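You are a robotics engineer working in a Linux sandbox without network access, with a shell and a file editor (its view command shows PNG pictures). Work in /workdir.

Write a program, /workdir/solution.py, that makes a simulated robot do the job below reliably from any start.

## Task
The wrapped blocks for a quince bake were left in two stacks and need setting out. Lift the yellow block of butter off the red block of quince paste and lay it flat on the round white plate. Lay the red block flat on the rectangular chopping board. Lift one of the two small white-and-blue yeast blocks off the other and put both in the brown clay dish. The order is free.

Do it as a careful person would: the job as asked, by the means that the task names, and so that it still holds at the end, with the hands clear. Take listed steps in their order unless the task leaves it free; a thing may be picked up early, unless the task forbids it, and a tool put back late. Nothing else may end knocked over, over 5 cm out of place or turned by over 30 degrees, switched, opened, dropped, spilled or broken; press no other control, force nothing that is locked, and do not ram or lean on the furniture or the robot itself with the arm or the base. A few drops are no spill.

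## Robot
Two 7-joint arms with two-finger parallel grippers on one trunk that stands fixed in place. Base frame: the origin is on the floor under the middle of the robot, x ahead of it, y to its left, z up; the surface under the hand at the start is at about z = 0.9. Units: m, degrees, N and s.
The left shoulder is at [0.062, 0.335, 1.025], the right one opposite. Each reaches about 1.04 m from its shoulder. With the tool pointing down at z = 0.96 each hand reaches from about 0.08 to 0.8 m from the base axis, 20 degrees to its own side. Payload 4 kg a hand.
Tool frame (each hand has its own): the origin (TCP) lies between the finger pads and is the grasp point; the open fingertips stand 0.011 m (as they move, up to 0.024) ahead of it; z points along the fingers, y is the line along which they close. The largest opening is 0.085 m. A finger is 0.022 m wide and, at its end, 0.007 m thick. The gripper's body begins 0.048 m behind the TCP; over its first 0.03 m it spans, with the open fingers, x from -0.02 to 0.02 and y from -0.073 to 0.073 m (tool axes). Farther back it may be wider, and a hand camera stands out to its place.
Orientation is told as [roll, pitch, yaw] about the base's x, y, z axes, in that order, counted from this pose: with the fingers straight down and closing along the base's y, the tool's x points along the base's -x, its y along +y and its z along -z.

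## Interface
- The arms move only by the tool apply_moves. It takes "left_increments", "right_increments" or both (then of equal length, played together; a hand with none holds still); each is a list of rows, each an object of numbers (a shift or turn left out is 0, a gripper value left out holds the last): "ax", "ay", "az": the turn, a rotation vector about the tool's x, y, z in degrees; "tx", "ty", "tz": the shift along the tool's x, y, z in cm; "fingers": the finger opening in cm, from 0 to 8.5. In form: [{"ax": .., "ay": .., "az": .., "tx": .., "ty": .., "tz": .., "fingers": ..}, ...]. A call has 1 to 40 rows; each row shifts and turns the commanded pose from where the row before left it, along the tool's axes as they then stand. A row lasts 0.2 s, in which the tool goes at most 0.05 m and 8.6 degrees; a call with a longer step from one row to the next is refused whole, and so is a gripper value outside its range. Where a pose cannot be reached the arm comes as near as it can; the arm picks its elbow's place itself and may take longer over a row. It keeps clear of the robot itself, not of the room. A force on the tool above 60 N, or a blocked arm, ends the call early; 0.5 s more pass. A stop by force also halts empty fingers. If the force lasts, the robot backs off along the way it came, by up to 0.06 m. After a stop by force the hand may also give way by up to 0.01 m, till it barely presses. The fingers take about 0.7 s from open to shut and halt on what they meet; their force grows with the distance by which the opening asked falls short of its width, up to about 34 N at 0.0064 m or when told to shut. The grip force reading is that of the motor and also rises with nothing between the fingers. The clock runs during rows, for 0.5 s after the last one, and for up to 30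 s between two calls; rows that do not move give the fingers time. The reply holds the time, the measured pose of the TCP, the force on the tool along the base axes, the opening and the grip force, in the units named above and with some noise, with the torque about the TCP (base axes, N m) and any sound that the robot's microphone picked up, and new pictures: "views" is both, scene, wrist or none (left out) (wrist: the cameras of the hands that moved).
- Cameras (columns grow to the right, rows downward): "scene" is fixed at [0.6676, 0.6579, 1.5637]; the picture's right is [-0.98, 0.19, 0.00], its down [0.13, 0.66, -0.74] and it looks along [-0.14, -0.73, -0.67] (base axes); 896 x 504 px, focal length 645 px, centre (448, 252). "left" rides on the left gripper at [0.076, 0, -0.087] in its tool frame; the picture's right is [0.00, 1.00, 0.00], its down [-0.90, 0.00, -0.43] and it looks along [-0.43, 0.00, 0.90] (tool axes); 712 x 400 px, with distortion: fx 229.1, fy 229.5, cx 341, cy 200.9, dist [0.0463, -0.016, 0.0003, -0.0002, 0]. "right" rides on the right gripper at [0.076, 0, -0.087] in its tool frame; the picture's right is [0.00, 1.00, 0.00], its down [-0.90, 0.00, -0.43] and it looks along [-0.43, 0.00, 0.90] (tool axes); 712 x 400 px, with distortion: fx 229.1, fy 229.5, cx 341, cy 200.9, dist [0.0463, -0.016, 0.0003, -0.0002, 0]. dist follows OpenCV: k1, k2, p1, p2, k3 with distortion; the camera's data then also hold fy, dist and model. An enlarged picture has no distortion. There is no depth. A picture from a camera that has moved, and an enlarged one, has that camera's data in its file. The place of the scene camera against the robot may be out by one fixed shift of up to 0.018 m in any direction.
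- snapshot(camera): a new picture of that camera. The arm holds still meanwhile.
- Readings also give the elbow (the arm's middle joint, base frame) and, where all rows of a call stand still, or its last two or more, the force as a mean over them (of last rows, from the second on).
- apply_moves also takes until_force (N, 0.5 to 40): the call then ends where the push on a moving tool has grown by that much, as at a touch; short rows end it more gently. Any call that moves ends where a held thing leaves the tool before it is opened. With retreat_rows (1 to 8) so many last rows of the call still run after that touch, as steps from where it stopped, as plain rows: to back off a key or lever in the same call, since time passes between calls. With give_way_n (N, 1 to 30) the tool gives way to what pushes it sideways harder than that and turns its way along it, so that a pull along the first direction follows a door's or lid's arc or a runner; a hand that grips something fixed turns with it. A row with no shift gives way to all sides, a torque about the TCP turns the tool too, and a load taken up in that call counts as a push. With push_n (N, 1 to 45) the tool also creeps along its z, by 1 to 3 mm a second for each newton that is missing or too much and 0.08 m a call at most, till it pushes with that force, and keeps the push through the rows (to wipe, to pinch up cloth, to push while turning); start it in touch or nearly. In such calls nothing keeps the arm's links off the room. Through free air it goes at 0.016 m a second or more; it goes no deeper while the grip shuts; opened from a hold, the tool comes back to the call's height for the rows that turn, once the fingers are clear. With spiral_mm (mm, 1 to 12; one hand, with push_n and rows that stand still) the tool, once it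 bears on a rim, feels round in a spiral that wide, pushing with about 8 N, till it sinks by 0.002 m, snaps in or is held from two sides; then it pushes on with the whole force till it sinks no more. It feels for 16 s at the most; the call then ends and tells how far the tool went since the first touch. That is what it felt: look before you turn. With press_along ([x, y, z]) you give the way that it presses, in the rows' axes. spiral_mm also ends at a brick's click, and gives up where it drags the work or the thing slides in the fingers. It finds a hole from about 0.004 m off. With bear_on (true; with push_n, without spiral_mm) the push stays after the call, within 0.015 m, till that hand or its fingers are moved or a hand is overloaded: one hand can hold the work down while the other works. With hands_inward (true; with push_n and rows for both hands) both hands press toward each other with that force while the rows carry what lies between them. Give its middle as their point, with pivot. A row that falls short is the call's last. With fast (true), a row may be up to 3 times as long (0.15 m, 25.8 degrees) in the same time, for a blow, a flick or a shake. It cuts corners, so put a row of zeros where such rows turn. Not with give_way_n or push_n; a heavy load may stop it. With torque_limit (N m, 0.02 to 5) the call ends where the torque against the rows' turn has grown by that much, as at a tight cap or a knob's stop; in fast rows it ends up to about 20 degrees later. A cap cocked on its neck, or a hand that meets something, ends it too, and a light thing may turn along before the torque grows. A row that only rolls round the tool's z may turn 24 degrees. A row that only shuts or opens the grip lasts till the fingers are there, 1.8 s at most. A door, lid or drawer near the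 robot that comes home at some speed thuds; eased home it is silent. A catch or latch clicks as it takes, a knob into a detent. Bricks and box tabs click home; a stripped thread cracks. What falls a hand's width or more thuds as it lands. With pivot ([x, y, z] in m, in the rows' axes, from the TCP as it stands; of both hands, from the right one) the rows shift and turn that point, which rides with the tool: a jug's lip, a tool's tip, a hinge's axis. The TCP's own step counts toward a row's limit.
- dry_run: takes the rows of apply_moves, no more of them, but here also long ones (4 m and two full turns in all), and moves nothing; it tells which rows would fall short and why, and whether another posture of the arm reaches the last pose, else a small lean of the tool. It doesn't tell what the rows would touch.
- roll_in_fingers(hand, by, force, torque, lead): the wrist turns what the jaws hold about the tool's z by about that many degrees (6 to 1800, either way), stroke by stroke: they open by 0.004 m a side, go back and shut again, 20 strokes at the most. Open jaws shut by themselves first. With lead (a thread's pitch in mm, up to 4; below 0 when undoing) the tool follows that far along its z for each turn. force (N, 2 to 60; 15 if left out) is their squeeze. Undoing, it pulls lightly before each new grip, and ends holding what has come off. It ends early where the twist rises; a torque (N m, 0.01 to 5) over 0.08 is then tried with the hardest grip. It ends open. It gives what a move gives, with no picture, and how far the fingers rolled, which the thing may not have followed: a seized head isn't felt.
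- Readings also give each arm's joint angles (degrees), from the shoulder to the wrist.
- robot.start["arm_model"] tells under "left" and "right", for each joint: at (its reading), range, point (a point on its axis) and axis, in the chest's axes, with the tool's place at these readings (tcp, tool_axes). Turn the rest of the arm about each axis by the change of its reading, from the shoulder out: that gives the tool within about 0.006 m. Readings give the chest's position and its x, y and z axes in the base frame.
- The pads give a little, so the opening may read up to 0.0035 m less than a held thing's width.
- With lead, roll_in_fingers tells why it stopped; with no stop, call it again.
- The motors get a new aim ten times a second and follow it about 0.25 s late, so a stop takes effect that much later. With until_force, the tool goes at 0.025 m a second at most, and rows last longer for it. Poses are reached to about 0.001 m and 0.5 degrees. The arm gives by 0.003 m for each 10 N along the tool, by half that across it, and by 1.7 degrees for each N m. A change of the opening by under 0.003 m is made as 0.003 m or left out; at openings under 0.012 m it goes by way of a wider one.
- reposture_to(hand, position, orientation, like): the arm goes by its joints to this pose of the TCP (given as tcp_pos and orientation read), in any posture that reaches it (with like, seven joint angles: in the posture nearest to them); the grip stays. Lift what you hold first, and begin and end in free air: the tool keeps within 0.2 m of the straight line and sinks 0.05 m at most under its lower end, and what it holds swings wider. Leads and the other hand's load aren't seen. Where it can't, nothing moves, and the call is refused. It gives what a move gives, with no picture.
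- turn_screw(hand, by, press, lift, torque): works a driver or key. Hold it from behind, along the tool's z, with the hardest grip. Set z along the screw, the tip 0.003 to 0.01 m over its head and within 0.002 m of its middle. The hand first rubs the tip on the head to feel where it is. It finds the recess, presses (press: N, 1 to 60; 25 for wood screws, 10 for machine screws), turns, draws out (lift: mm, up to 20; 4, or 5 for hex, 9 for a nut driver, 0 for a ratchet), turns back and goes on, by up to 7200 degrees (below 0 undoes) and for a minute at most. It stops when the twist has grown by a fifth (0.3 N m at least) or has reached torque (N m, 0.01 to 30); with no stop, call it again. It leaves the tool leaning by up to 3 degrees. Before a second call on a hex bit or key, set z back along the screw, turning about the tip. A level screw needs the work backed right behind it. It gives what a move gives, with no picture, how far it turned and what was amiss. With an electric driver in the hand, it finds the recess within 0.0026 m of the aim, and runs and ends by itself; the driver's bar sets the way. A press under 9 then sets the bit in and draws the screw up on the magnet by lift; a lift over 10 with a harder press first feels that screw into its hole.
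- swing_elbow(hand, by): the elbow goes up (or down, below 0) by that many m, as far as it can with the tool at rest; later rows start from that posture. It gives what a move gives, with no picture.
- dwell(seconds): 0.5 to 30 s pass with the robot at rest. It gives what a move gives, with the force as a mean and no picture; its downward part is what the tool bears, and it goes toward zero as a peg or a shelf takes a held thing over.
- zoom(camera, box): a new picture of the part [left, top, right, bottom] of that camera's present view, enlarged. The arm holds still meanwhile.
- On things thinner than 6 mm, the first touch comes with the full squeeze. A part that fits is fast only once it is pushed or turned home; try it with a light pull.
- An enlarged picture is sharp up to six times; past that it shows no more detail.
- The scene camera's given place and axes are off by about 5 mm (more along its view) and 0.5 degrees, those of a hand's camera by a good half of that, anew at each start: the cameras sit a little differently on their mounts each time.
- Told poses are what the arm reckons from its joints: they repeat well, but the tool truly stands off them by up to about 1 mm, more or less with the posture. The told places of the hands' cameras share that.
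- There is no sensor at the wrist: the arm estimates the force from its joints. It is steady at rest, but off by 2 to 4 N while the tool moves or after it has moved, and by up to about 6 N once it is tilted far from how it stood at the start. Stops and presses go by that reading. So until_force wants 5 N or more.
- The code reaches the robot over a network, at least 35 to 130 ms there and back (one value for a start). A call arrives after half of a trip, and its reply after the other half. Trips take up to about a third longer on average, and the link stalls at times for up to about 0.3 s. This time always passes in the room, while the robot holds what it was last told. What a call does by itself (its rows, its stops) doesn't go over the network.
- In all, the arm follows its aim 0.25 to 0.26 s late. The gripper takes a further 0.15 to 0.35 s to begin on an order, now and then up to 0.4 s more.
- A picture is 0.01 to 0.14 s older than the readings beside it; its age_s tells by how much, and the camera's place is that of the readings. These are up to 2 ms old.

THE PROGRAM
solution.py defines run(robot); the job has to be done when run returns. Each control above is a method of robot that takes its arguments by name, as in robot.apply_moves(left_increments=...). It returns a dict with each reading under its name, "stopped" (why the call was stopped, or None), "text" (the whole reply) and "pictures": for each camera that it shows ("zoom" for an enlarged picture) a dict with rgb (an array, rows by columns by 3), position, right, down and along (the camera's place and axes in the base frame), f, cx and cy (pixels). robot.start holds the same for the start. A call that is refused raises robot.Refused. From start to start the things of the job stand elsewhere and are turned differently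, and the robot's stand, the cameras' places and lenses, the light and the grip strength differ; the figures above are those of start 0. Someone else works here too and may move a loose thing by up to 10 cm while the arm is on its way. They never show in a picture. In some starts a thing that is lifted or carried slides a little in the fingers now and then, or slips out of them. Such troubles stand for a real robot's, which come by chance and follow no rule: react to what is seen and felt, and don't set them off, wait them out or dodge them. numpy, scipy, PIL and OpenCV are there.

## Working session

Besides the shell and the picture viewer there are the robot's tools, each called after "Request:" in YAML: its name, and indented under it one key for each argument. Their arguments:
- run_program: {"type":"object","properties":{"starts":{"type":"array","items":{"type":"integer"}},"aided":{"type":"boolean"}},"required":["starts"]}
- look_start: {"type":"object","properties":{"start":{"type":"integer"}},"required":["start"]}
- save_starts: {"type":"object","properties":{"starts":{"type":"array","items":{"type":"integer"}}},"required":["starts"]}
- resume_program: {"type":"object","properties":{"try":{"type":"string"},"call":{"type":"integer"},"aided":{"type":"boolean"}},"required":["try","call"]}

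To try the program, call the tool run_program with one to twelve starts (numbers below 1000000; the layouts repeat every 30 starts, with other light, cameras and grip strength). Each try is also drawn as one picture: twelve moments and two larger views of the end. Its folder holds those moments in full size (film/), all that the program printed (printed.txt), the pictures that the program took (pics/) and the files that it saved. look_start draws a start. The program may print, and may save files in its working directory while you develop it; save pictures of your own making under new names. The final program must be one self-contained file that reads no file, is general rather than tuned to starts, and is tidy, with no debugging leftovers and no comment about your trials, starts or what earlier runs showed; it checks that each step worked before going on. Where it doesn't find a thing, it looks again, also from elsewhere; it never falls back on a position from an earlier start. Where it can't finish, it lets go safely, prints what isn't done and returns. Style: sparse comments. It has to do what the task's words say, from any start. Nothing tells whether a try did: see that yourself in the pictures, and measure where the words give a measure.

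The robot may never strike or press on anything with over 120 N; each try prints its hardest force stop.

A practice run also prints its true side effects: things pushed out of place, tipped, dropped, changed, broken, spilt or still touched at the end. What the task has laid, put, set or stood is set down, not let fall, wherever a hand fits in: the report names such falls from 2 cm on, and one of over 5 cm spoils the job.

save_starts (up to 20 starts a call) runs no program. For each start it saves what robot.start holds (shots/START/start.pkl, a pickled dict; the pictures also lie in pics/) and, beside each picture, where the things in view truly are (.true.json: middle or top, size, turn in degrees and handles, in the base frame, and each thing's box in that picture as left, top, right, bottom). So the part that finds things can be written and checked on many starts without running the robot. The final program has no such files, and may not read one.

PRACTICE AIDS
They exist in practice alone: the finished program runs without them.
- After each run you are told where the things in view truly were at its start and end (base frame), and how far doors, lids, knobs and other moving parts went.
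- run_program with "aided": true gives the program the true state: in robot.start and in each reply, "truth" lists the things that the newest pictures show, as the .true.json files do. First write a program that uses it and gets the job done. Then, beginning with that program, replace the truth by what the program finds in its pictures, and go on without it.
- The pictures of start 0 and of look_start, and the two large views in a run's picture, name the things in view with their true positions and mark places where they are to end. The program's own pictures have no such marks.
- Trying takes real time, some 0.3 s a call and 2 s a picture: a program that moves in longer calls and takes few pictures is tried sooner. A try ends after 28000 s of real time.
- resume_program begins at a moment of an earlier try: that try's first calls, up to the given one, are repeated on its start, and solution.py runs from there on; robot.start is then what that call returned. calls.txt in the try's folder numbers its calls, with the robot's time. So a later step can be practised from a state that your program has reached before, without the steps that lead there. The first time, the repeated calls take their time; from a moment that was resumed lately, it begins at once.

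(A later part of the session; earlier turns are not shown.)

```bash
cd /workdir && ls && cat build.sh && diff -r src src_final; wc -l src/*.py; cat src/e_job.py
```

```text
__pycache__
aided1.py
bench.pkl
bench.py
bench_bright.pkl
bench_dark.pkl
bench_darkblue.pkl
bench_prep.py
bench_same.pkl
bench_warm.pkl
build.sh
bundle.py
cache.py
cal.py
col.py
col2.pkl
col2.py
col3.py
col4.py
cov.py
ds.py
ev.py
ev2.py
ev2p.py
ev3.py
ev4.py
ev4b.py
gp.py
gr.pkl
gr.py
hand_ev.py
jd.py
ml.py
mont.py
pics
runs
sh.py
sh2.py
shots
show.py
solution.py
sq.py
sq2.py
src
src_014
src_019
src_final
start0
sub.py
tp.py
v1.py
v2.py
#!/bin/bash
cd /workdir; cat src/[a-e]_*.py > solution.py
for x in "$@"; do cat src/$x.py >> solution.py; done
python3 -m py_compile solution.py
diff -r src/b_vision.py src_final/b_vision.py
6d5
< COUNTER_COLOUR = np.array([0.21, 0.23, 0.32], np.float32)
21,28d19
< def evened(rgb, mask):
<     """The picture with exposure and colour cast evened out, going by the dark bluish counter. Glare stays white."""
<     pixels = rgb[mask > 0][::7]
<     counter = pixels[(pixels[:, 2] > 1.15 * pixels[:, 0]) & (pixels[:, 2] < 0.6)]
<     gain = np.clip(COUNTER_COLOUR / np.median(np.vstack([counter, COUNTER_COLOUR]), axis=0), 0.6, 1.7) ** 0.8
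<     return rgb * (1 + (gain - 1) * ramp(rgb.max(2, keepdims=True), 1.0, 0.8))
< 
< 
62a54
>         self.colours = colour_maps(self.rgb)
67d58
<         self.colours = colour_maps(evened(self.rgb, self.visible([])))
  141 src/a_head.py
  247 src/b_vision.py
  188 src/c_arm.py
  170 src/d_plan.py
  381 src/e_job.py
   65 src/z_debug.py
   12 src/z_far.py
   23 src/z_slip.py
   30 src/z_stage.py
 1257 total


# ---------------------------------------------------------------- the job

BLOCKS = ("butter", "quince", "first yeast", "second yeast")
BENEATH = {"butter": "quince", "first yeast": "second yeast"}
WORK_MIDDLE, WORK_SPAN = np.array([0.62, 0.08, COUNTER]), 0.66
LOOKOUTS = [(0.5, 0.05), (0.52, -0.25), (0.5, 0.35), (0.66, 0.05)]
# Back and aside (m) from above a thing, for the slanting one of two close views.
SLANTS = ((0.075, 0.035), (0.085, 0.0), (0.03, 0.07))
ROUNDS, ATTEMPTS = 3, 7
# Grip forces (N). Butter and paste dent under much more than the firm one.
EMPTY_GRIP, GENTLE_GRIP, FIRM_GRIP = 3, 9.5, 12


def kind_of(name):
    return name.split()[-1]


def uppermost(thing):
    """The upper block if the thing is a stack of two, else the thing itself."""
    size = SIZE[thing.kind]
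    return replace(thing, pos=thing.pos + thing.rot[:, 2] * (thing.size[2] - size[2]) / 2, size=size)


class Findings(dict):
    """Measured things by name."""

    def __missing__(self, name):
        raise Trouble(f"the {name} has to be found again")


class Load:
    """A block in the fingers. The print on its top, as seen when gripped, tells if it slides."""

    def __init__(self, arm, name, block, width):
        self.arm, self.name, self.width = arm, name, width
        self.origin = arm.pos, arm.rot
        self.local = replace(block, pos=(block.pos - arm.pos) @ arm.rot * [1, 0, 1], rot=arm.rot.T @ block.rot)
        self.sag, self.astray = 0.0, False
        self.face = self.pattern = None

    def block(self, sagged=True):
        pos = self.arm.pos + self.arm.rot @ self.local.pos - sagged * self.sag * UP
        return replace(self.local, pos=pos, rot=self.arm.rot @ self.local.rot)

    def look(self):
        return self.arm.look(self.block(sagged=False).pos - 0.03 * UP + 0.02 * toward(self.arm.angles[0]), 0.13)

    def remember(self):
        block, view = self.block(), self.look()
        k, half = block.upright_axis, np.array(block.size) / 2
        low, high = EDGE_RADIUS / 2 - half, half - EDGE_RADIUS / 2
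        low[k] = high[k] = half[k] * block.up @ block.rot[:, k]
        face = (block.pos + lattice(low, high, half[0] / 18) @ block.rot.T - self.arm.pos) @ self.arm.rot
        self.face = face[face[:, 0] > -0.03]
        self.pattern = view.patterns(self.arm.pos + self.face[None] @ self.arm.rot.T)[0]

    def watch(self, view):
        ahead, down = lattice((-0.004, -0.004), (0.004, 0.032), 0.001).T
        slides = np.outer(ahead, toward(self.arm.angles[0])) - np.outer(down, UP)
        likeness = view.patterns(self.arm.pos + self.face @ self.arm.rot.T + slides[:, None]) @ self.pattern
        self.astray = likeness.max() < 0.6
        if not self.astray:
            self.sag = down[likeness.argmax()] * (likeness.max() > likeness[down < 0.003].max() + 0.015)


class Job:
    def __init__(self, robot):
        self.arms = [Arm(robot, "left"), Arm(robot, "right")]
        self.things = Findings()
        self.glimpsed = {}
        self.doubts = 0
        self.done = set()
        self.load = None

    def others(self, name):
        return [thing for other, thing in self.things.items() if other != name]

    def obstacles(self, name):
        return [thing for other, thing in {**self.glimpsed, **self.things}.items() if other != name]

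    def place_for(self, name):
        return self.things[PLACE_OF[kind_of(name)]]

    def landmarks(self, name):
        """The block's place and the blocks that are already set out there."""
        kind = kind_of(name)
        return [PLACE_OF[kind]] + [other for other in self.done if kind_of(other) == kind]

    def undone(self):
        return [name for name in BLOCKS if name not in self.done]

    def doubt(self, name):
        self.glimpsed[name] = self.things.pop(name)

    def arm_for(self, *points):
        """The arm nearest to these points, with the other one out of its way."""
        near, far = sorted(self.arms, key=lambda arm: max(apart(p, arm.shoulder) for p in points))
        far.park()
        return near

    # -- finding things

    def candidates(self, name, views, middle, span, fitter=slid):
        """Fitted poses for the named thing, best first."""
        kind, others = kind_of(name), self.others(name)
        found = [fitter(guess, views, others) for guess in guesses(kind, views, middle, span, others)]
        if kind not in PLACE_OF:
            return sorted(found, key=lambda t: -t.match)
        twins = [t for t in others if t.kind == kind]
        found = [t for t in found if -0.014 < t.bottom - COUNTER < 0.07
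                 and all(twin.gap(uppermost(t).pos[None])[0] > 0.004 for twin in twins)]
        return [uppermost(t) for t in sorted(
            found, key=lambda t: oddness(t, others) - t.match - 0.04 * (t.size != SIZE[kind]))]

    def survey(self):
        """Look over the counter with both hands at rest, and note what is new or has moved."""
        for arm in self.arms:
            arm.park()
        views = [arm.look(arm.pos + 0.15 * toward(arm.angles[0]) - 0.42 * UP, 0.32) for arm in self.arms]
        for name in ("plate", "board", "dish", *BLOCKS):
            known = self.things.get(name)
            if not known and name in BENEATH.values():
                continue
            if known and max(fit(known, [v], NEARLY_SLIDING, self.others(name)).match for v in views) > 0.5:
                continue
            found = [t for v in views for t in self.candidates(name, [v], WORK_MIDDLE, WORK_SPAN)[:1]]
            best = max(found, key=lambda t: t.match - 0.1 * (t.tilt > 1), default=None)
            if best and best.match > (GOOD_MATCH if known else 0.5):
                (self.glimpsed if name in BLOCKS else self.things)[name] = best
                if known and apart(known.pos, best.pos) > 0.02:
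                    self.done -= {n for n in BLOCKS if name in (n, PLACE_OF[kind_of(n)])}

    def leads(self, name):
        """Places worth a close look: where the thing was last, then what wider views suggest."""
        known = [seen[name] for seen in (self.things, self.glimpsed) if name in seen]
        yield from known
        for station in [t.pos[:2] - [0.06, 0] for t in known[:1]] + LOOKOUTS:
            arm = self.arm_for(station)
            arm.hover(np.array([*station, COUNTER + 0.36]))
            below = np.array([station[0] + 0.07, station[1], COUNTER])
            offered = []
            for thing in self.candidates(name, [arm.look(below, 0.22)], below, 0.42):
                enough = 0.4 if any(apart(thing.pos, t.pos) < 0.2 for t in known) else 0.65
                if thing.match > enough and len(offered) < 2 and all(apart(thing.pos, t.pos) > 0.06 for t in offered):
                    offered.append(thing)
                    yield thing

    def close_views(self, lead, slant):
        """One slanting view of the lead and one from above it."""
        place = self.things.get(PLACE_OF.get(lead.kind))
        arm = self.arm_for(lead.pos, (place or lead).pos)
        outward = toward(bearing(lead.pos - arm.shoulder))
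        aside = np.cross(UP, outward) * np.sign(WORK_MIDDLE[1] - lead.pos[1])
        views = []
        for shift in (slant[1] * aside - slant[0] * outward, -0.015 * outward):
            arm.hover(np.append((lead.pos + shift)[:2], max(lead.top, COUNTER + 0.05) + 0.2))
            views.append(arm.look(lead.pos, 0.105 if lead.kind in PLACE_OF else 0.17))
        return views

    def locate(self, name):
        """Measure where the thing is from two close views, searching for it if need be."""
        for lead, slant in zip(self.leads(name), itertools.cycle(SLANTS)):
            for _ in range(3):
                views = self.close_views(lead, slant)
                found = self.candidates(name, views, lead.pos, 0.18, posed if name in BLOCKS else slid)
                if not found or found[0].match < GOOD_MATCH:
                    break
                if apart(found[0].pos, lead.pos) < 0.035:
                    self.things[name] = found[0]
                    self.glimpsed.pop(name, None)
                    if name in BLOCKS:
                        self.take_in_surroundings(name, views)
                    return
                lead = found[0]
        self.things.pop(name, None)
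        self.glimpsed.pop(name, None)
        raise DeadEnd(f"the {name} is not to be seen")

    def take_in_surroundings(self, name, views):
        """Update what lies round and beneath a block just measured, and rest it on what bears it."""
        block = self.things[name]
        lower = BENEATH.get(name) if is_stacked(block) else None
        for other, thing in list(self.things.items()):
            if other in (name, lower) or distance_outside(thing, block.pos) > 0.05 or self.refit(other, views):
                continue
            if other == PLACE_OF[block.kind]:
                self.doubt(other)
            elif other in BLOCKS and thing.gap(block.hull()).min() < -0.008:
                del self.things[other]
                self.done.discard(other)
        if lower in self.undone():
            size = SIZE[kind_of(lower)]
            self.things[lower] = Thing(kind_of(lower), np.append(block.pos[:2], COUNTER + size[2] / 2), block.rot, size)
        drop = height_over_support(block, self.others(name))
        if block.tilt < 1 and abs(drop) < HEIGHT_DOUBT:
            self.things[name] = at_height(block, block.pos[2] - drop, views[-1])

    def refit(self, name, views):
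        """Update a thing from these views, if they show it; tell whether they did."""
        thing = self.things[name]
        found = slid(thing, views, self.others(name))
        seen = found.match >= (GOOD_MATCH if apart(found.pos, thing.pos) > 0.005 else 0.55)
        if not seen and thing.kind != "yeast":
            found = (self.candidates(name, views, thing.pos, 0.25) + [found])[0]
            seen = found.match >= GOOD_MATCH
        if seen:
            self.things[name] = found
        return seen

    # -- moving a block

    def pick(self, name, force):
        block, place = self.things[name], self.place_for(name)
        if any(t.bottom > block.top - 0.012 and distance_outside(block, t.pos) < 0 for t in self.others(name)):
            raise DeadEnd("something lies on it")
        for arm in sorted(self.arms, key=lambda a: max(apart(t.pos, a.shoulder) for t in (block, place))):
            grip = best_grip(arm, block, place, self.obstacles(name))
            if grip:
                break
        else:
            raise DeadEnd("there is no room to grip it")
        next(a for a in self.arms if a is not arm).park()
        arm.set_fingers(grip.opening)
        arm.travel(*raised(grip.pos, grip.rot, block.top + 0.03))

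        seen = self.seen_by(arm, name)
        if apart(seen.pos, block.pos) > 0.012:
            raise Trouble("it has moved")
        spin = seen.rot @ block.rot.T
        pos, rot = seen.pos + spin @ (grip.pos - block.pos), spin @ grip.rot
        arm.move([raised(pos, rot, block.top + 0.028)])
        if arm.move([(pos, rot)], step=0.005, touch=8):
            if np.linalg.norm(arm.pos - pos) > 0.012:
                raise Trouble("the fingers met something on their way")
            arm.move([backed(arm.pos, arm.rot, 0.003)])
        aimed, seen = seen, self.seen_by(arm, name)
        if apart(seen.pos, aimed.pos) > 0.007:
            raise Trouble("it has moved")

        self.load = Load(arm, name, seen, grip.width)
        if seen.kind != "yeast":
            arm.set_fingers(grip.width + 0.001)
            if arm.squeeze > GENTLE_GRIP:
                raise Trouble("it lies askew in the fingers")
        arm.grasp(grip.width, force)
        self.load.remember()

    def seen_by(self, arm, name):
        """The resting block as the hand's camera shows it now. Its known height trims the camera's range."""
        block, others = self.things[name], self.others(name)
        view = arm.look(block.pos, 0.085)
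        found = fit(fit(block, [view], SLIDING, others, COARSE[1:]), [view], LEVEL, others)
        if found.match < GOOD_MATCH - 0.1 or abs(found.pos[2] - block.pos[2]) > 0.016:
            raise Trouble("it is not where it was")
        seen = self.things[name] = at_height(found, block.pos[2], view)
        arm.trim = np.clip(arm.trim + (seen.pos - found.pos) @ view.axes[2], -0.012, 0.012)
        return seen

    def carry(self, way, **options):
        """Move with the block in the hand, and keep track of it."""
        load = self.load
        try:
            touched = load.arm.move(way, **options)
        except Trouble:
            load.origin = load.arm.pos, load.arm.rot
            raise
        finally:
            self.things[load.name] = load.block()
        if load.arm.squeeze < EMPTY_GRIP:
            raise Trouble("it has slipped out")
        return touched

    def carry_over(self, pos, rot):
        load = self.load
        self.carry(carry_way(load.arm, load.block(), pos, rot, self.obstacles(load.name)), step=0.031)

    def check_load(self):
        """See how the block sits in the fingers and how its place stands; list the landmarks not seen."""
        name, view = self.load.name, self.load.look()
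        self.load.watch(view)
        self.things[name] = self.load.block()
        place, *mates = self.landmarks(name)
        before = self.things[place].pos
        if not self.refit(place, [view]):
            return [place]
        for mate in mates:
            self.things[mate].pos = self.things[mate].pos + self.things[place].pos - before
        return [mate for mate in mates if not self.refit(mate, [view])]

    def put(self):
        load, arm, name = self.load, self.load.arm, self.load.name
        place = PLACE_OF[kind_of(name)]
        checked = False
        for _ in range(8):
            block = load.block()
            plan = best_set_down(arm, block, arm.pos, arm.rot, load.width, self.things[place], self.obstacles(name))
            if not plan:
                raise Trouble("there is no room to set it down")
            _, pos, rot = plan
            if not checked or apart(pos, arm.pos) > 0.006:
                self.carry_over(pos, rot)
                unseen = self.check_load()
                if unseen and self.doubts < 3:
                    self.doubts += 1
                    self.doubt(unseen[0])
                    raise Trouble(f"the {unseen[0]} is not where it was")
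                checked = True
                continue
            self.carry([(np.append(pos[:2], arm.pos[2]), rot)])
            touched = (self.carry([(pos + 0.01 * UP, rot)], step=0.005, touch=7)
                       or self.carry([(pos - (0.012 + max(load.sag, 0)) * UP, rot)], step=0.002, touch=6))
            self.check_load()
            rests = any(lies_in(load.block(sagged), self.things[place]) for sagged in (True, False))
            if touched and (rests or load.astray):
                self.let_go()
                return
            checked = False
        raise Trouble(f"it did not come to rest on the {place}")

    def let_go(self):
        arm, self.load = self.load.arm, None
        arm.set_fingers(arm.opening + 0.012)
        arm.move([backed(arm.pos, arm.rot, 0.06)], step=0.015)
        arm.set_fingers(FULL_OPENING)

    def recover(self):
        """Leave the hand empty and clear. A block is set down where it was taken, or where its carry failed."""
        if not self.load:
            return
        arm, (pos, rot) = self.load.arm, self.load.origin
        if arm.squeeze >= EMPTY_GRIP and apart(pos, arm.pos) > 0.01:
            tried(self.carry_over, pos, rot)
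        if arm.squeeze >= EMPTY_GRIP:
            tried(self.carry, [(np.append(arm.pos[:2], COUNTER + 0.015), arm.rot)], step=0.003, touch=6)
        self.let_go()

    def is_set_out(self, name):
        block, place = self.things[name], self.place_for(name)
        leaves_room = name != "first yeast" or "second yeast" in self.done or apart(block.pos, place.pos) > 0.015
        return lies_in(block, place) and leaves_room

    def can_grip(self, name):
        return any(best_grip(arm, self.things[name], self.place_for(name), self.obstacles(name)) for arm in self.arms)

    def set_out(self, name):
        """Bring the block to its place and see it there. One that fell there is set down anew."""
        fell, dead_ends = False, 0
        for attempt in range(ATTEMPTS + 1):
            try:
                self.recover()
                self.locate(name)
                for landmark in reversed(self.landmarks(name)):
                    if landmark not in self.things:
                        self.locate(landmark)
                if self.is_set_out(name) and not (fell and self.can_grip(name)):
                    self.done.add(name)
                    return
                if attempt < ATTEMPTS:
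                    self.pick(name, FIRM_GRIP if fell else GENTLE_GRIP)
                    fell = True
                    self.put()
                    fell = False
            except Trouble as trouble:
                print(f"{name}: {trouble}")
                dead_ends += isinstance(trouble, DeadEnd)
                if dead_ends == 2:
                    return


def run(robot):
    job = Job(robot)
    tried(job.survey)
    for _ in range(ROUNDS):
        if job.undone():
            for name in job.undone():
                job.set_out(name)
            tried(job.recover)
            tried(job.survey)
    print("Not set out: " + ", ".join(job.undone()) if job.undone() else "All four blocks are set out.")
```

```bash
cd /workdir && cat src/a_head.py src/b_vision.py
```

```text
"""Set out the wrapped blocks: butter on the plate, quince paste on the board, yeast in the dish.

Things are found by fitting their known shapes to their outlines in the hand cameras' pictures.
"""
import itertools
from dataclasses import dataclass, replace
from functools import lru_cache

import cv2
import numpy as np
from scipy.ndimage import maximum_filter
from scipy.spatial.transform import Rotation

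COUNTER = 0.9
SIZE = {
    "butter": (0.10, 0.06, 0.04),
    "quince": (0.11, 0.07, 0.05),
    "yeast": (0.04, 0.035, 0.035),
    "plate": (0.189, 0.189, 0.015),
    "dish": (0.143, 0.143, 0.04),
    "board": (0.279, 0.199, 0.017),
}
PLACE_OF = {"butter": "plate", "quince": "board", "yeast": "dish"}
# Height above the counter by distance from the middle.
PROFILE = {
    "plate": ((0.0, 0.06, 0.085, 0.095), (0.008, 0.009, 0.02, 0.02)),
    "dish": ((0.0, 0.055, 0.066, 0.072), (0.006, 0.006, 0.042, 0.042)),
}
FOOT_RADIUS = {"plate": 0.055, "dish": 0.06}
EDGE_RADIUS = 0.0072
UP = np.array([0.0, 0.0, 1.0])
SIGNS = np.array(list(itertools.product((-1.0, 1.0), repeat=3)))


# ---------------------------------------------------------------- shapes

def turn(axis, degrees):
    return Rotation.from_rotvec(np.multiply(axis, degrees), degrees=True).as_matrix()


def wrap(degrees):
    return (degrees + 180) % 360 - 180


def bearing(vector):
    return np.degrees(np.arctan2(vector[1], vector[0]))


def toward(degrees):
    return np.array([np.cos(np.radians(degrees)), np.sin(np.radians(degrees)), 0.0])


def apart(a, b):
    return float(np.hypot(a[0] - b[0], a[1] - b[1]))


def lattice(low, high, step):
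    """Points that fill a box."""
    lines = [np.linspace(a, b, int(np.ceil(abs(b - a) / step)) + 1) for a, b in zip(low, high)]
    return np.stack(np.meshgrid(*lines), -1).reshape(-1, len(lines))


@lru_cache(maxsize=None)
def hull_of(kind, size):
    half = np.array(size) / 2
    if kind in PROFILE:
        ring = np.array([toward(a) for a in range(0, 360, 8)])
        return np.vstack([ring * half[0] + UP * half[2], ring * FOOT_RADIUS[kind] - UP * half[2]])
    if kind == "board":
        arc = np.array([toward(a) for a in range(0, 91, 15)])
        return np.vstack([s * (half + 0.02 * (arc - [1, 1, 0])) for s in SIGNS])
    ball = lattice((0, 0, 0), (1, 1, 1), 0.5)[1:]
    ball /= np.linalg.norm(ball, axis=1, keepdims=True)
    return np.vstack([s * (half + EDGE_RADIUS * (ball - 1)) for s in SIGNS])


@dataclass(eq=False)
class Thing:
    kind: str
    pos: np.ndarray
    rot: np.ndarray
    size: tuple
    match: float = 0.0

    def hull(self):
        return self.pos + hull_of(self.kind, self.size) @ self.rot.T

    @property
    def top(self):
        return self.hull()[:, 2].max()

    @property
    def bottom(self):
        return self.hull()[:, 2].min()

    @property
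    def upright_axis(self):
        """The axis that is to point up. Yeast may lie on any face."""
        return int(np.argmax(abs(self.rot[2]))) if self.kind == "yeast" else 2

    @property
    def up(self):
        axis = self.rot[:, self.upright_axis]
        return axis if axis[2] >= 0 else -axis

    @property
    def tilt(self):
        return np.degrees(np.arccos(min(1.0, self.up[2])))

    def gap(self, points):
        """Distance of each point from the thing, below zero inside it."""
        local = (points - self.pos) @ self.rot
        if self.kind in PROFILE:
            radius = np.hypot(local[:, 0], local[:, 1])
            radii, heights = PROFILE[self.kind]
            height = points[:, 2] - COUNTER
            above = height - np.interp(radius, radii, heights)
            inward = np.interp(height, heights[1:3], radii[1:3]) - radius
            on_wall = (height > heights[1]) & (height < heights[2])
            above = np.where(on_wall, np.minimum(height - heights[1], inward), above)
            outer = np.interp(height, (0, heights[-1]), (FOOT_RADIUS[self.kind] + 0.004, radii[-1]))
            return np.maximum(above, radius - (outer if self.kind == "dish" else radii[-1]))
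        excess = abs(local) - np.array(self.size) / 2
        return np.linalg.norm(np.maximum(excess, 0), axis=1) + np.minimum(excess.max(1), 0)


def fingertip_lead(opening):
    """How far the fingertips stand ahead of the TCP."""
    return np.sqrt(0.057 ** 2 - max(opening / 2 - 0.005, 0) ** 2) - 0.033


def hand_boxes(opening):
    """Fingers, their links, the gripper's body and the camera as boxes in the tool's frame."""
    inner, tip = opening / 2, fingertip_lead(opening)
    boxes = []
    for s in (-1, 1):
        boxes += [((-0.011, s * inner, tip - 0.02), (0.011, s * (inner + 0.008), tip)),
                  ((-0.013, s * inner, tip - 0.04), (0.013, s * (inner + 0.015), tip - 0.02)),
                  ((-0.02, s * (inner + 0.003), -0.048), (0.02, s * (inner + 0.03), tip - 0.045))]
    return boxes + [((-0.02, -0.073, -0.078), (0.02, 0.073, -0.048)),
                    ((-0.065, -0.045, -0.16), (0.1, 0.045, -0.08))]


# ---------------------------------------------------------------- vision

GOOD_MATCH = 0.7
COUNTER_COLOUR = np.array([0.21, 0.23, 0.32], np.float32)
# How far a fit may shift (m) and turn (rad) a thing, along and about three axes.
SLIDING = (0.05, 0.05, 1e-5, 1e-5, 1e-5, 1.0)
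NEARLY_SLIDING = (0.05, 0.05, 0.003, 1e-5, 1e-5, 1.0)
LEVEL = (0.05, 0.05, 0.02, 1e-5, 1e-5, 1.0)
FREE = (0.05, 0.05, 0.02, 0.2, 0.2, 1.0)
# How far from the outline (m) edges are sought, in each round of a fit.
COARSE = (0.014, 0.012, 0.007)
FINE = (0.006, 0.005, 0.004, 0.003, 0.003)


def ramp(x, a, b):
    return np.clip((x - a) / (b - a), 0, 1)


def evened(rgb, mask):
    """The picture with exposure and colour cast evened out, going by the dark bluish counter. Glare stays white."""
    pixels = rgb[mask > 0][::7]
    counter = pixels[(pixels[:, 2] > 1.15 * pixels[:, 0]) & (pixels[:, 2] < 0.6)]
    gain = np.clip(COUNTER_COLOUR / np.median(np.vstack([counter, COUNTER_COLOUR]), axis=0), 0.6, 1.7) ** 0.8
    return rgb * (1 + (gain - 1) * ramp(rgb.max(2, keepdims=True), 1.0, 0.8))


def colour_maps(rgb):
    """For each kind of thing, how well each pixel's colour suits it."""
    hue, sat, val = cv2.split(cv2.cvtColor(rgb, cv2.COLOR_RGB2HSV))

    def hues(low, high, soft):
        return ramp(abs(wrap(hue - (low + high) / 2)), (high - low) / 2 + soft, (high - low) / 2)

    white = ramp(sat, 0.36, 0.24) * ramp(val, 0.45, 0.65)
    blue = hues(218, 236, 6) * ramp(sat, 0.2, 0.3)
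    ink = blue * ramp(val + 0.25 * ramp(sat, 0.55, 0.65), 0.55, 0.68)
    wood = hues(28, 62, 6) * ramp(sat, 0.08, 0.14)
    grey = ramp(sat, 0.26, 0.18) * ramp(val, 0.3, 0.48)
    tinted = hues(215, 385, 20) * ramp(sat, 0.4, 0.26) * ramp(rgb[..., 0], 0.4, 0.6)
    yellow = hues(47, 165, 8) * ramp(sat, 0.02, 0.08) + hues(36, 47, 5) * ramp(sat, 0.25, 0.35)
    glaring = ramp(rgb.min(2), 0.9, 0.96) * ramp(rgb[..., 2] - rgb[..., 0], 0.015, 0)
    return {
        "butter": np.maximum(np.minimum(yellow, 1) * ramp(val, 0.12, 0.22), 0.7 * glaring),
        "quince": hues(-20, 6, 8) * ramp(sat, 0.2, 0.32) * ramp(val, 0.22, 0.36),
        "yeast": np.max([grey, tinted, ink, white * ramp(rgb[..., 0], 0.6, 0.75)], axis=0) * (1 - wood),
        "plate": np.max([white, grey, blue * ramp(val + sat, 0.8, 0.95)], axis=0),
        "dish": hues(4, 22, 14) * ramp(sat, 0.22, 0.42) * ramp(val, 0.1, 0.25),
        "board": hues(22, 62, 8) * ramp(sat, 0.02, 0.07) * ramp(sat, 0.7, 0.55) * ramp(val, 0.3, 0.45),
    }


class View:
    """An enlarged (so undistorted) picture, with the hand that took it masked out."""

    def __init__(self, picture, tcp, axes, opening, trim):
        self.axes = np.array([picture[k] for k in ("right", "down", "along")])
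        self.eye = picture["position"] + trim * self.axes[2]
        self.focal = picture["f"]
        self.centre = np.array([picture["cx"], picture["cy"]]) - 0.5
        self.rgb = cv2.GaussianBlur(picture["rgb"].astype(np.float32) / 255, (0, 0), 0.8)
        self.tcp, self.across, self.opening = tcp, axes[:, 1], opening
        *self.fingers, self.palm, _ = (
            tcp + (np.add(low, high) / 2 + SIGNS * (abs(np.subtract(high, low)) / 2 + 0.003)) @ axes.T
            for low, high in hand_boxes(opening))
        self.colours = colour_maps(evened(self.rgb, self.visible([])))

    def project(self, points):
        local = (points - self.eye) @ self.axes.T
        depth = np.maximum(local[:, 2], 0.005)
        return local[:, :2] / depth[:, None] * self.focal + self.centre, depth

    def visible(self, blocks, thing=None):
        """Where the picture is not covered by these blocks or the hand. Fingers don't hide a thing between them."""
        covers = [self.palm] + [replace(b, size=tuple(np.add(b.size, 0.005))).hull() for b in blocks]
        if thing is None or abs((thing.hull() - self.tcp) @ self.across).max() > self.opening / 2 + 0.008:
            covers += self.fingers
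        mask = np.ones(self.rgb.shape[:2], np.float32)
        for points in covers:
            cv2.fillConvexPoly(mask, cv2.convexHull(self.project(points)[0].astype(np.int32)), 0)
        return mask

    def patterns(self, patches):
        """What the picture shows at each patch of points, freed of brightness and contrast."""
        pixels = self.project(patches.reshape(-1, 3))[0].reshape(len(patches), -1, 2).astype(np.float32)
        shades = np.sqrt(cv2.remap(self.rgb, pixels, None, cv2.INTER_LINEAR))
        shades = (shades - shades.mean(1, keepdims=True)).reshape(len(patches), -1)
        return shades / (np.linalg.norm(shades, axis=1, keepdims=True) + 1e-6)

    def from_above(self, image, corner, cell, shape):
        """The image laid onto a level grid whose first cell is at corner."""
        plane = self.axes @ np.column_stack([[cell, 0, 0], [0, cell, 0], corner - self.eye])
        lens = np.array([[self.focal, 0, self.centre[0]], [0, self.focal, self.centre[1]], [0, 0, 1]])
        return cv2.warpPerspective(image, lens @ plane, shape, flags=cv2.INTER_LINEAR | cv2.WARP_INVERSE_MAP)

    def outline(self, thing, count=80):
        """Points along the thing's outline, with their outward normals in the picture."""
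        points = thing.hull()
        pixels, depth = self.project(points)
        ring = cv2.convexHull(pixels.astype(np.float32), returnPoints=False)[:, 0]
        ring = np.append(ring, ring[0])
        sides = np.diff(pixels[ring], axis=0)
        lengths = np.linalg.norm(sides, axis=1)
        ends = np.cumsum(lengths)
        at = (np.arange(count) + 0.5) / count * ends[-1]
        side = np.searchsorted(ends, at)
        a, b = ring[side], ring[side + 1]
        share = 1 - (ends[side] - at) / lengths[side]
        share = share * depth[a] / (share * depth[a] + (1 - share) * depth[b])
        normals = sides[side][:, ::-1] * [1, -1] / lengths[side, None]
        return points[a] + share[:, None] * (points[b] - points[a]), normals

    def edges(self, thing, mask, reach):
        """Seek the thing's edge within reach of each visible outline point.

        Gives the offsets found, their strengths, their slopes by the thing's
        shift and turn, and the size of a pixel there.
        """
        points, normals = self.outline(thing)
        pixels, depth = self.project(points)
        grain = depth / self.focal
        step = max(reach / 12, 0.0004, np.median(grain) / 3)
        half, band = int(np.ceil(reach / step)), max(3, int(0.002 / step))
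        along = np.arange(-half - band, half + band + 1) * step
        spots = (pixels[:, None] + normals[:, None] * (along / grain[:, None])[..., None]).astype(np.float32)
        colour, rgb, clear = (cv2.remap(image, spots, None, cv2.INTER_LINEAR)
                              for image in (self.colours[thing.kind], self.rgb, mask))
        mid = np.arange(band, band + 2 * half + 1)
        total = np.cumsum(np.pad(colour, ((0, 0), (1, 0))), axis=1)
        inside = (total[:, mid] - total[:, mid - band]) / band
        outside = (total[:, mid + band + 1] - total[:, mid + 1]) / band
        jump = np.linalg.norm(rgb[:, mid + 2] - rgb[:, mid - 2], axis=2)
        strength = (0.3 * inside + 0.7 * np.maximum(inside - outside, 0)) * jump / (jump + 0.08)
        strength *= (clear[:, mid - band] > 0.99) & (clear[:, mid + band] > 0.99)
        best = np.argmax(strength * (1 - 0.4 * (along[mid] / reach) ** 2), axis=1)
        seen = clear[:, half:half + 2 * band + 1].min(1) > 0.99
        slant = (normals * (pixels - self.centre)).sum(1) / self.focal
        push = np.column_stack([normals, -slant]) @ self.axes
        slopes = np.hstack([push, np.cross(points - thing.pos, push)])
        return along[mid][best][seen], strength[np.arange(len(best)), best][seen], slopes[seen], grain[seen]


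def fit(thing, views, slack, others=(), reaches=FINE):
    """Move the thing, as far as slack allows, till its outline lies on the pictures' edges."""
    masks = [view.visible([b for b in others if hides(b, thing, view)], thing) for view in views]
    prior = np.diag((0.002 / np.array(slack)) ** 2)
    moved = np.zeros(6)
    for reach in reaches:
        offset, strength, slopes, _ = map(np.concatenate, zip(*(
            view.edges(thing, mask, reach) for view, mask in zip(views, masks))))
        step = np.zeros(6)
        for scale in (reach, reach / 2, reach / 4):
            weight = strength / (1 + ((offset - slopes @ step) / scale) ** 2) ** 2
            weighted = slopes.T * weight
            step = np.linalg.solve(weighted @ slopes + prior, weighted @ offset - prior @ moved)
        moved += step
        thing = replace(thing, pos=thing.pos + step[:3], rot=Rotation.from_rotvec(step[3:]).as_matrix() @ thing.rot)
    matches = [match(thing, view, mask) for view, mask in zip(views, masks)]
    return replace(thing, match=(min(matches) + np.mean(matches)) / 2)


def at_height(thing, height, view):
    """The thing moved along the camera's axis, where a camera errs most, to that height."""
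    along = view.axes[2]
    return replace(thing, pos=thing.pos + along * (height - thing.pos[2]) / along[2])


def slid(thing, views, others):
    """The thing fitted to the views at the height that it has."""
    found = fit(fit(thing, views, SLIDING, others, COARSE), views, NEARLY_SLIDING, others)
    return at_height(found, thing.pos[2], views[-1])


def posed(guess, views, others):
    """The block fitted in height too, and leaning if that suits the views clearly better."""
    level = fit(fit(guess, views, SLIDING, others, COARSE), views, LEVEL, others)
    if not 0.2 < level.match < 0.92:
        return level
    hinges = np.delete(level.rot.T, level.upright_axis, axis=0)
    turns = [turn(hinge, angle) for hinge in hinges for angle in (-20, 20)] if level.match > 0.55 else []
    leaning = max((fit(replace(level, rot=rot @ level.rot), views, FREE, others, COARSE[2:] + FINE)
                   for rot in [np.eye(3)] + turns), key=lambda t: t.match)
    least_tilt, least_gain = (15, 0.15) if level.kind == "yeast" else (5, 0.06)
    return leaning if leaning.tilt > least_tilt and leaning.match > level.match + least_gain else level


def hides(block, thing, view):
    nearer = np.linalg.norm(block.pos - view.eye) < np.linalg.norm(thing.pos - view.eye)
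    return block.kind in PLACE_OF and (nearer or thing.kind not in PLACE_OF)


def match(thing, view, mask):
    """The share of the visible outline that lies on a clear edge, allowing for the dish's glaze."""
    offset, strength, _, grain = view.edges(thing, mask, 0.004)
    tolerance = 0.0015 + grain + 0.005 * thing.size[0]
    share = (ramp(strength, 0.1, 0.5) * np.exp(-(offset / tolerance) ** 2)).sum() / max(len(offset), 28)
    return float(share / 0.75 if thing.kind == "dish" else share)


def rests(kind):
    """Size and turn for each way in which a thing of this kind may lie."""
    size = SIZE[kind]
    ways = [(size, np.eye(3))]
    if kind in PLACE_OF:
        on_side = (size, turn((1, 0, 0), 90))
        stacked = (size[:2] + (2 * size[2],), np.eye(3))
        ways += [stacked if kind == "yeast" else on_side, (size, turn((0, 1, 0), 90))]
    return ways


def stencil(kind, length, width, yaw, cell):
    """Weights that reward the thing's colour just inside its top's rim and punish it just outside."""
    line = np.arange(-int(length / cell * 0.7) - 4, int(length / cell * 0.7) + 5) * cell
    x, y = np.meshgrid(line, line)
    if kind in PROFILE:
        out = np.hypot(x, y) - length / 2
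    else:
        c, s, _ = toward(yaw)
        out = np.maximum(abs(c * x + s * y) - length / 2, abs(c * y - s * x) - width / 2)
    inner, outer = (out < 0) & (out > -0.016), (out > 0.002) & (out < 0.012)
    return (inner / inner.sum() - 0.6 * outer / outer.sum()).astype(np.float32)


def guesses(kind, views, middle, span, others):
    """The likeliest poses within span of middle, judged by colour alone."""
    cell = 0.003 if kind in PLACE_OF else 0.005
    cells = int(2 * span / cell)
    floors = {"butter": (0.005, 0.03, 0.05), "quince": (0.0, 0.018), "yeast": (0.003, 0.025)}.get(kind, (0.0,))
    found = []
    for (size, rot), floor in itertools.product(rests(kind), floors):
        length, width, height = abs(rot) @ size
        corner = np.array([middle[0] - span, middle[1] - span, COUNTER + floor + height])
        cover = [b for b in others if b.kind in PLACE_OF and (kind not in PLACE_OF or b.top > corner[2] - 0.01)]
        evidence = sum(view.from_above((view.colours[kind] - 0.4) * view.visible(cover), corner, cell, (cells, cells))
                       for view in views)
        yaws = [0] if kind in PROFILE else range(0, 180, 10 if kind == "board" else 15)
        scores = np.array([cv2.filter2D(evidence, -1, stencil(kind, max(length, width), min(length, width), yaw, cell),
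                                        borderType=cv2.BORDER_CONSTANT) for yaw in yaws])
        best = scores.max(0)
        peaks = np.argwhere((best == maximum_filter(best, 15)) & (best > 0.08 * len(views)))
        for row, col in sorted(peaks, key=lambda p: -best[p[0], p[1]])[:3]:
            pos = corner + [col * cell, row * cell, -height / 2]
            yaw = yaws[scores[:, row, col].argmax()] + (90 if width > length else 0)
            found += [(best[row, col], Thing(kind, pos, turn(UP, yaw + extra) @ rot, size))
                      for extra in ((0, 90) if 0 < abs(length - width) < 0.01 else (0,))]
    return [thing for _, thing in sorted(found, key=lambda f: -f[0])[:20]]
```

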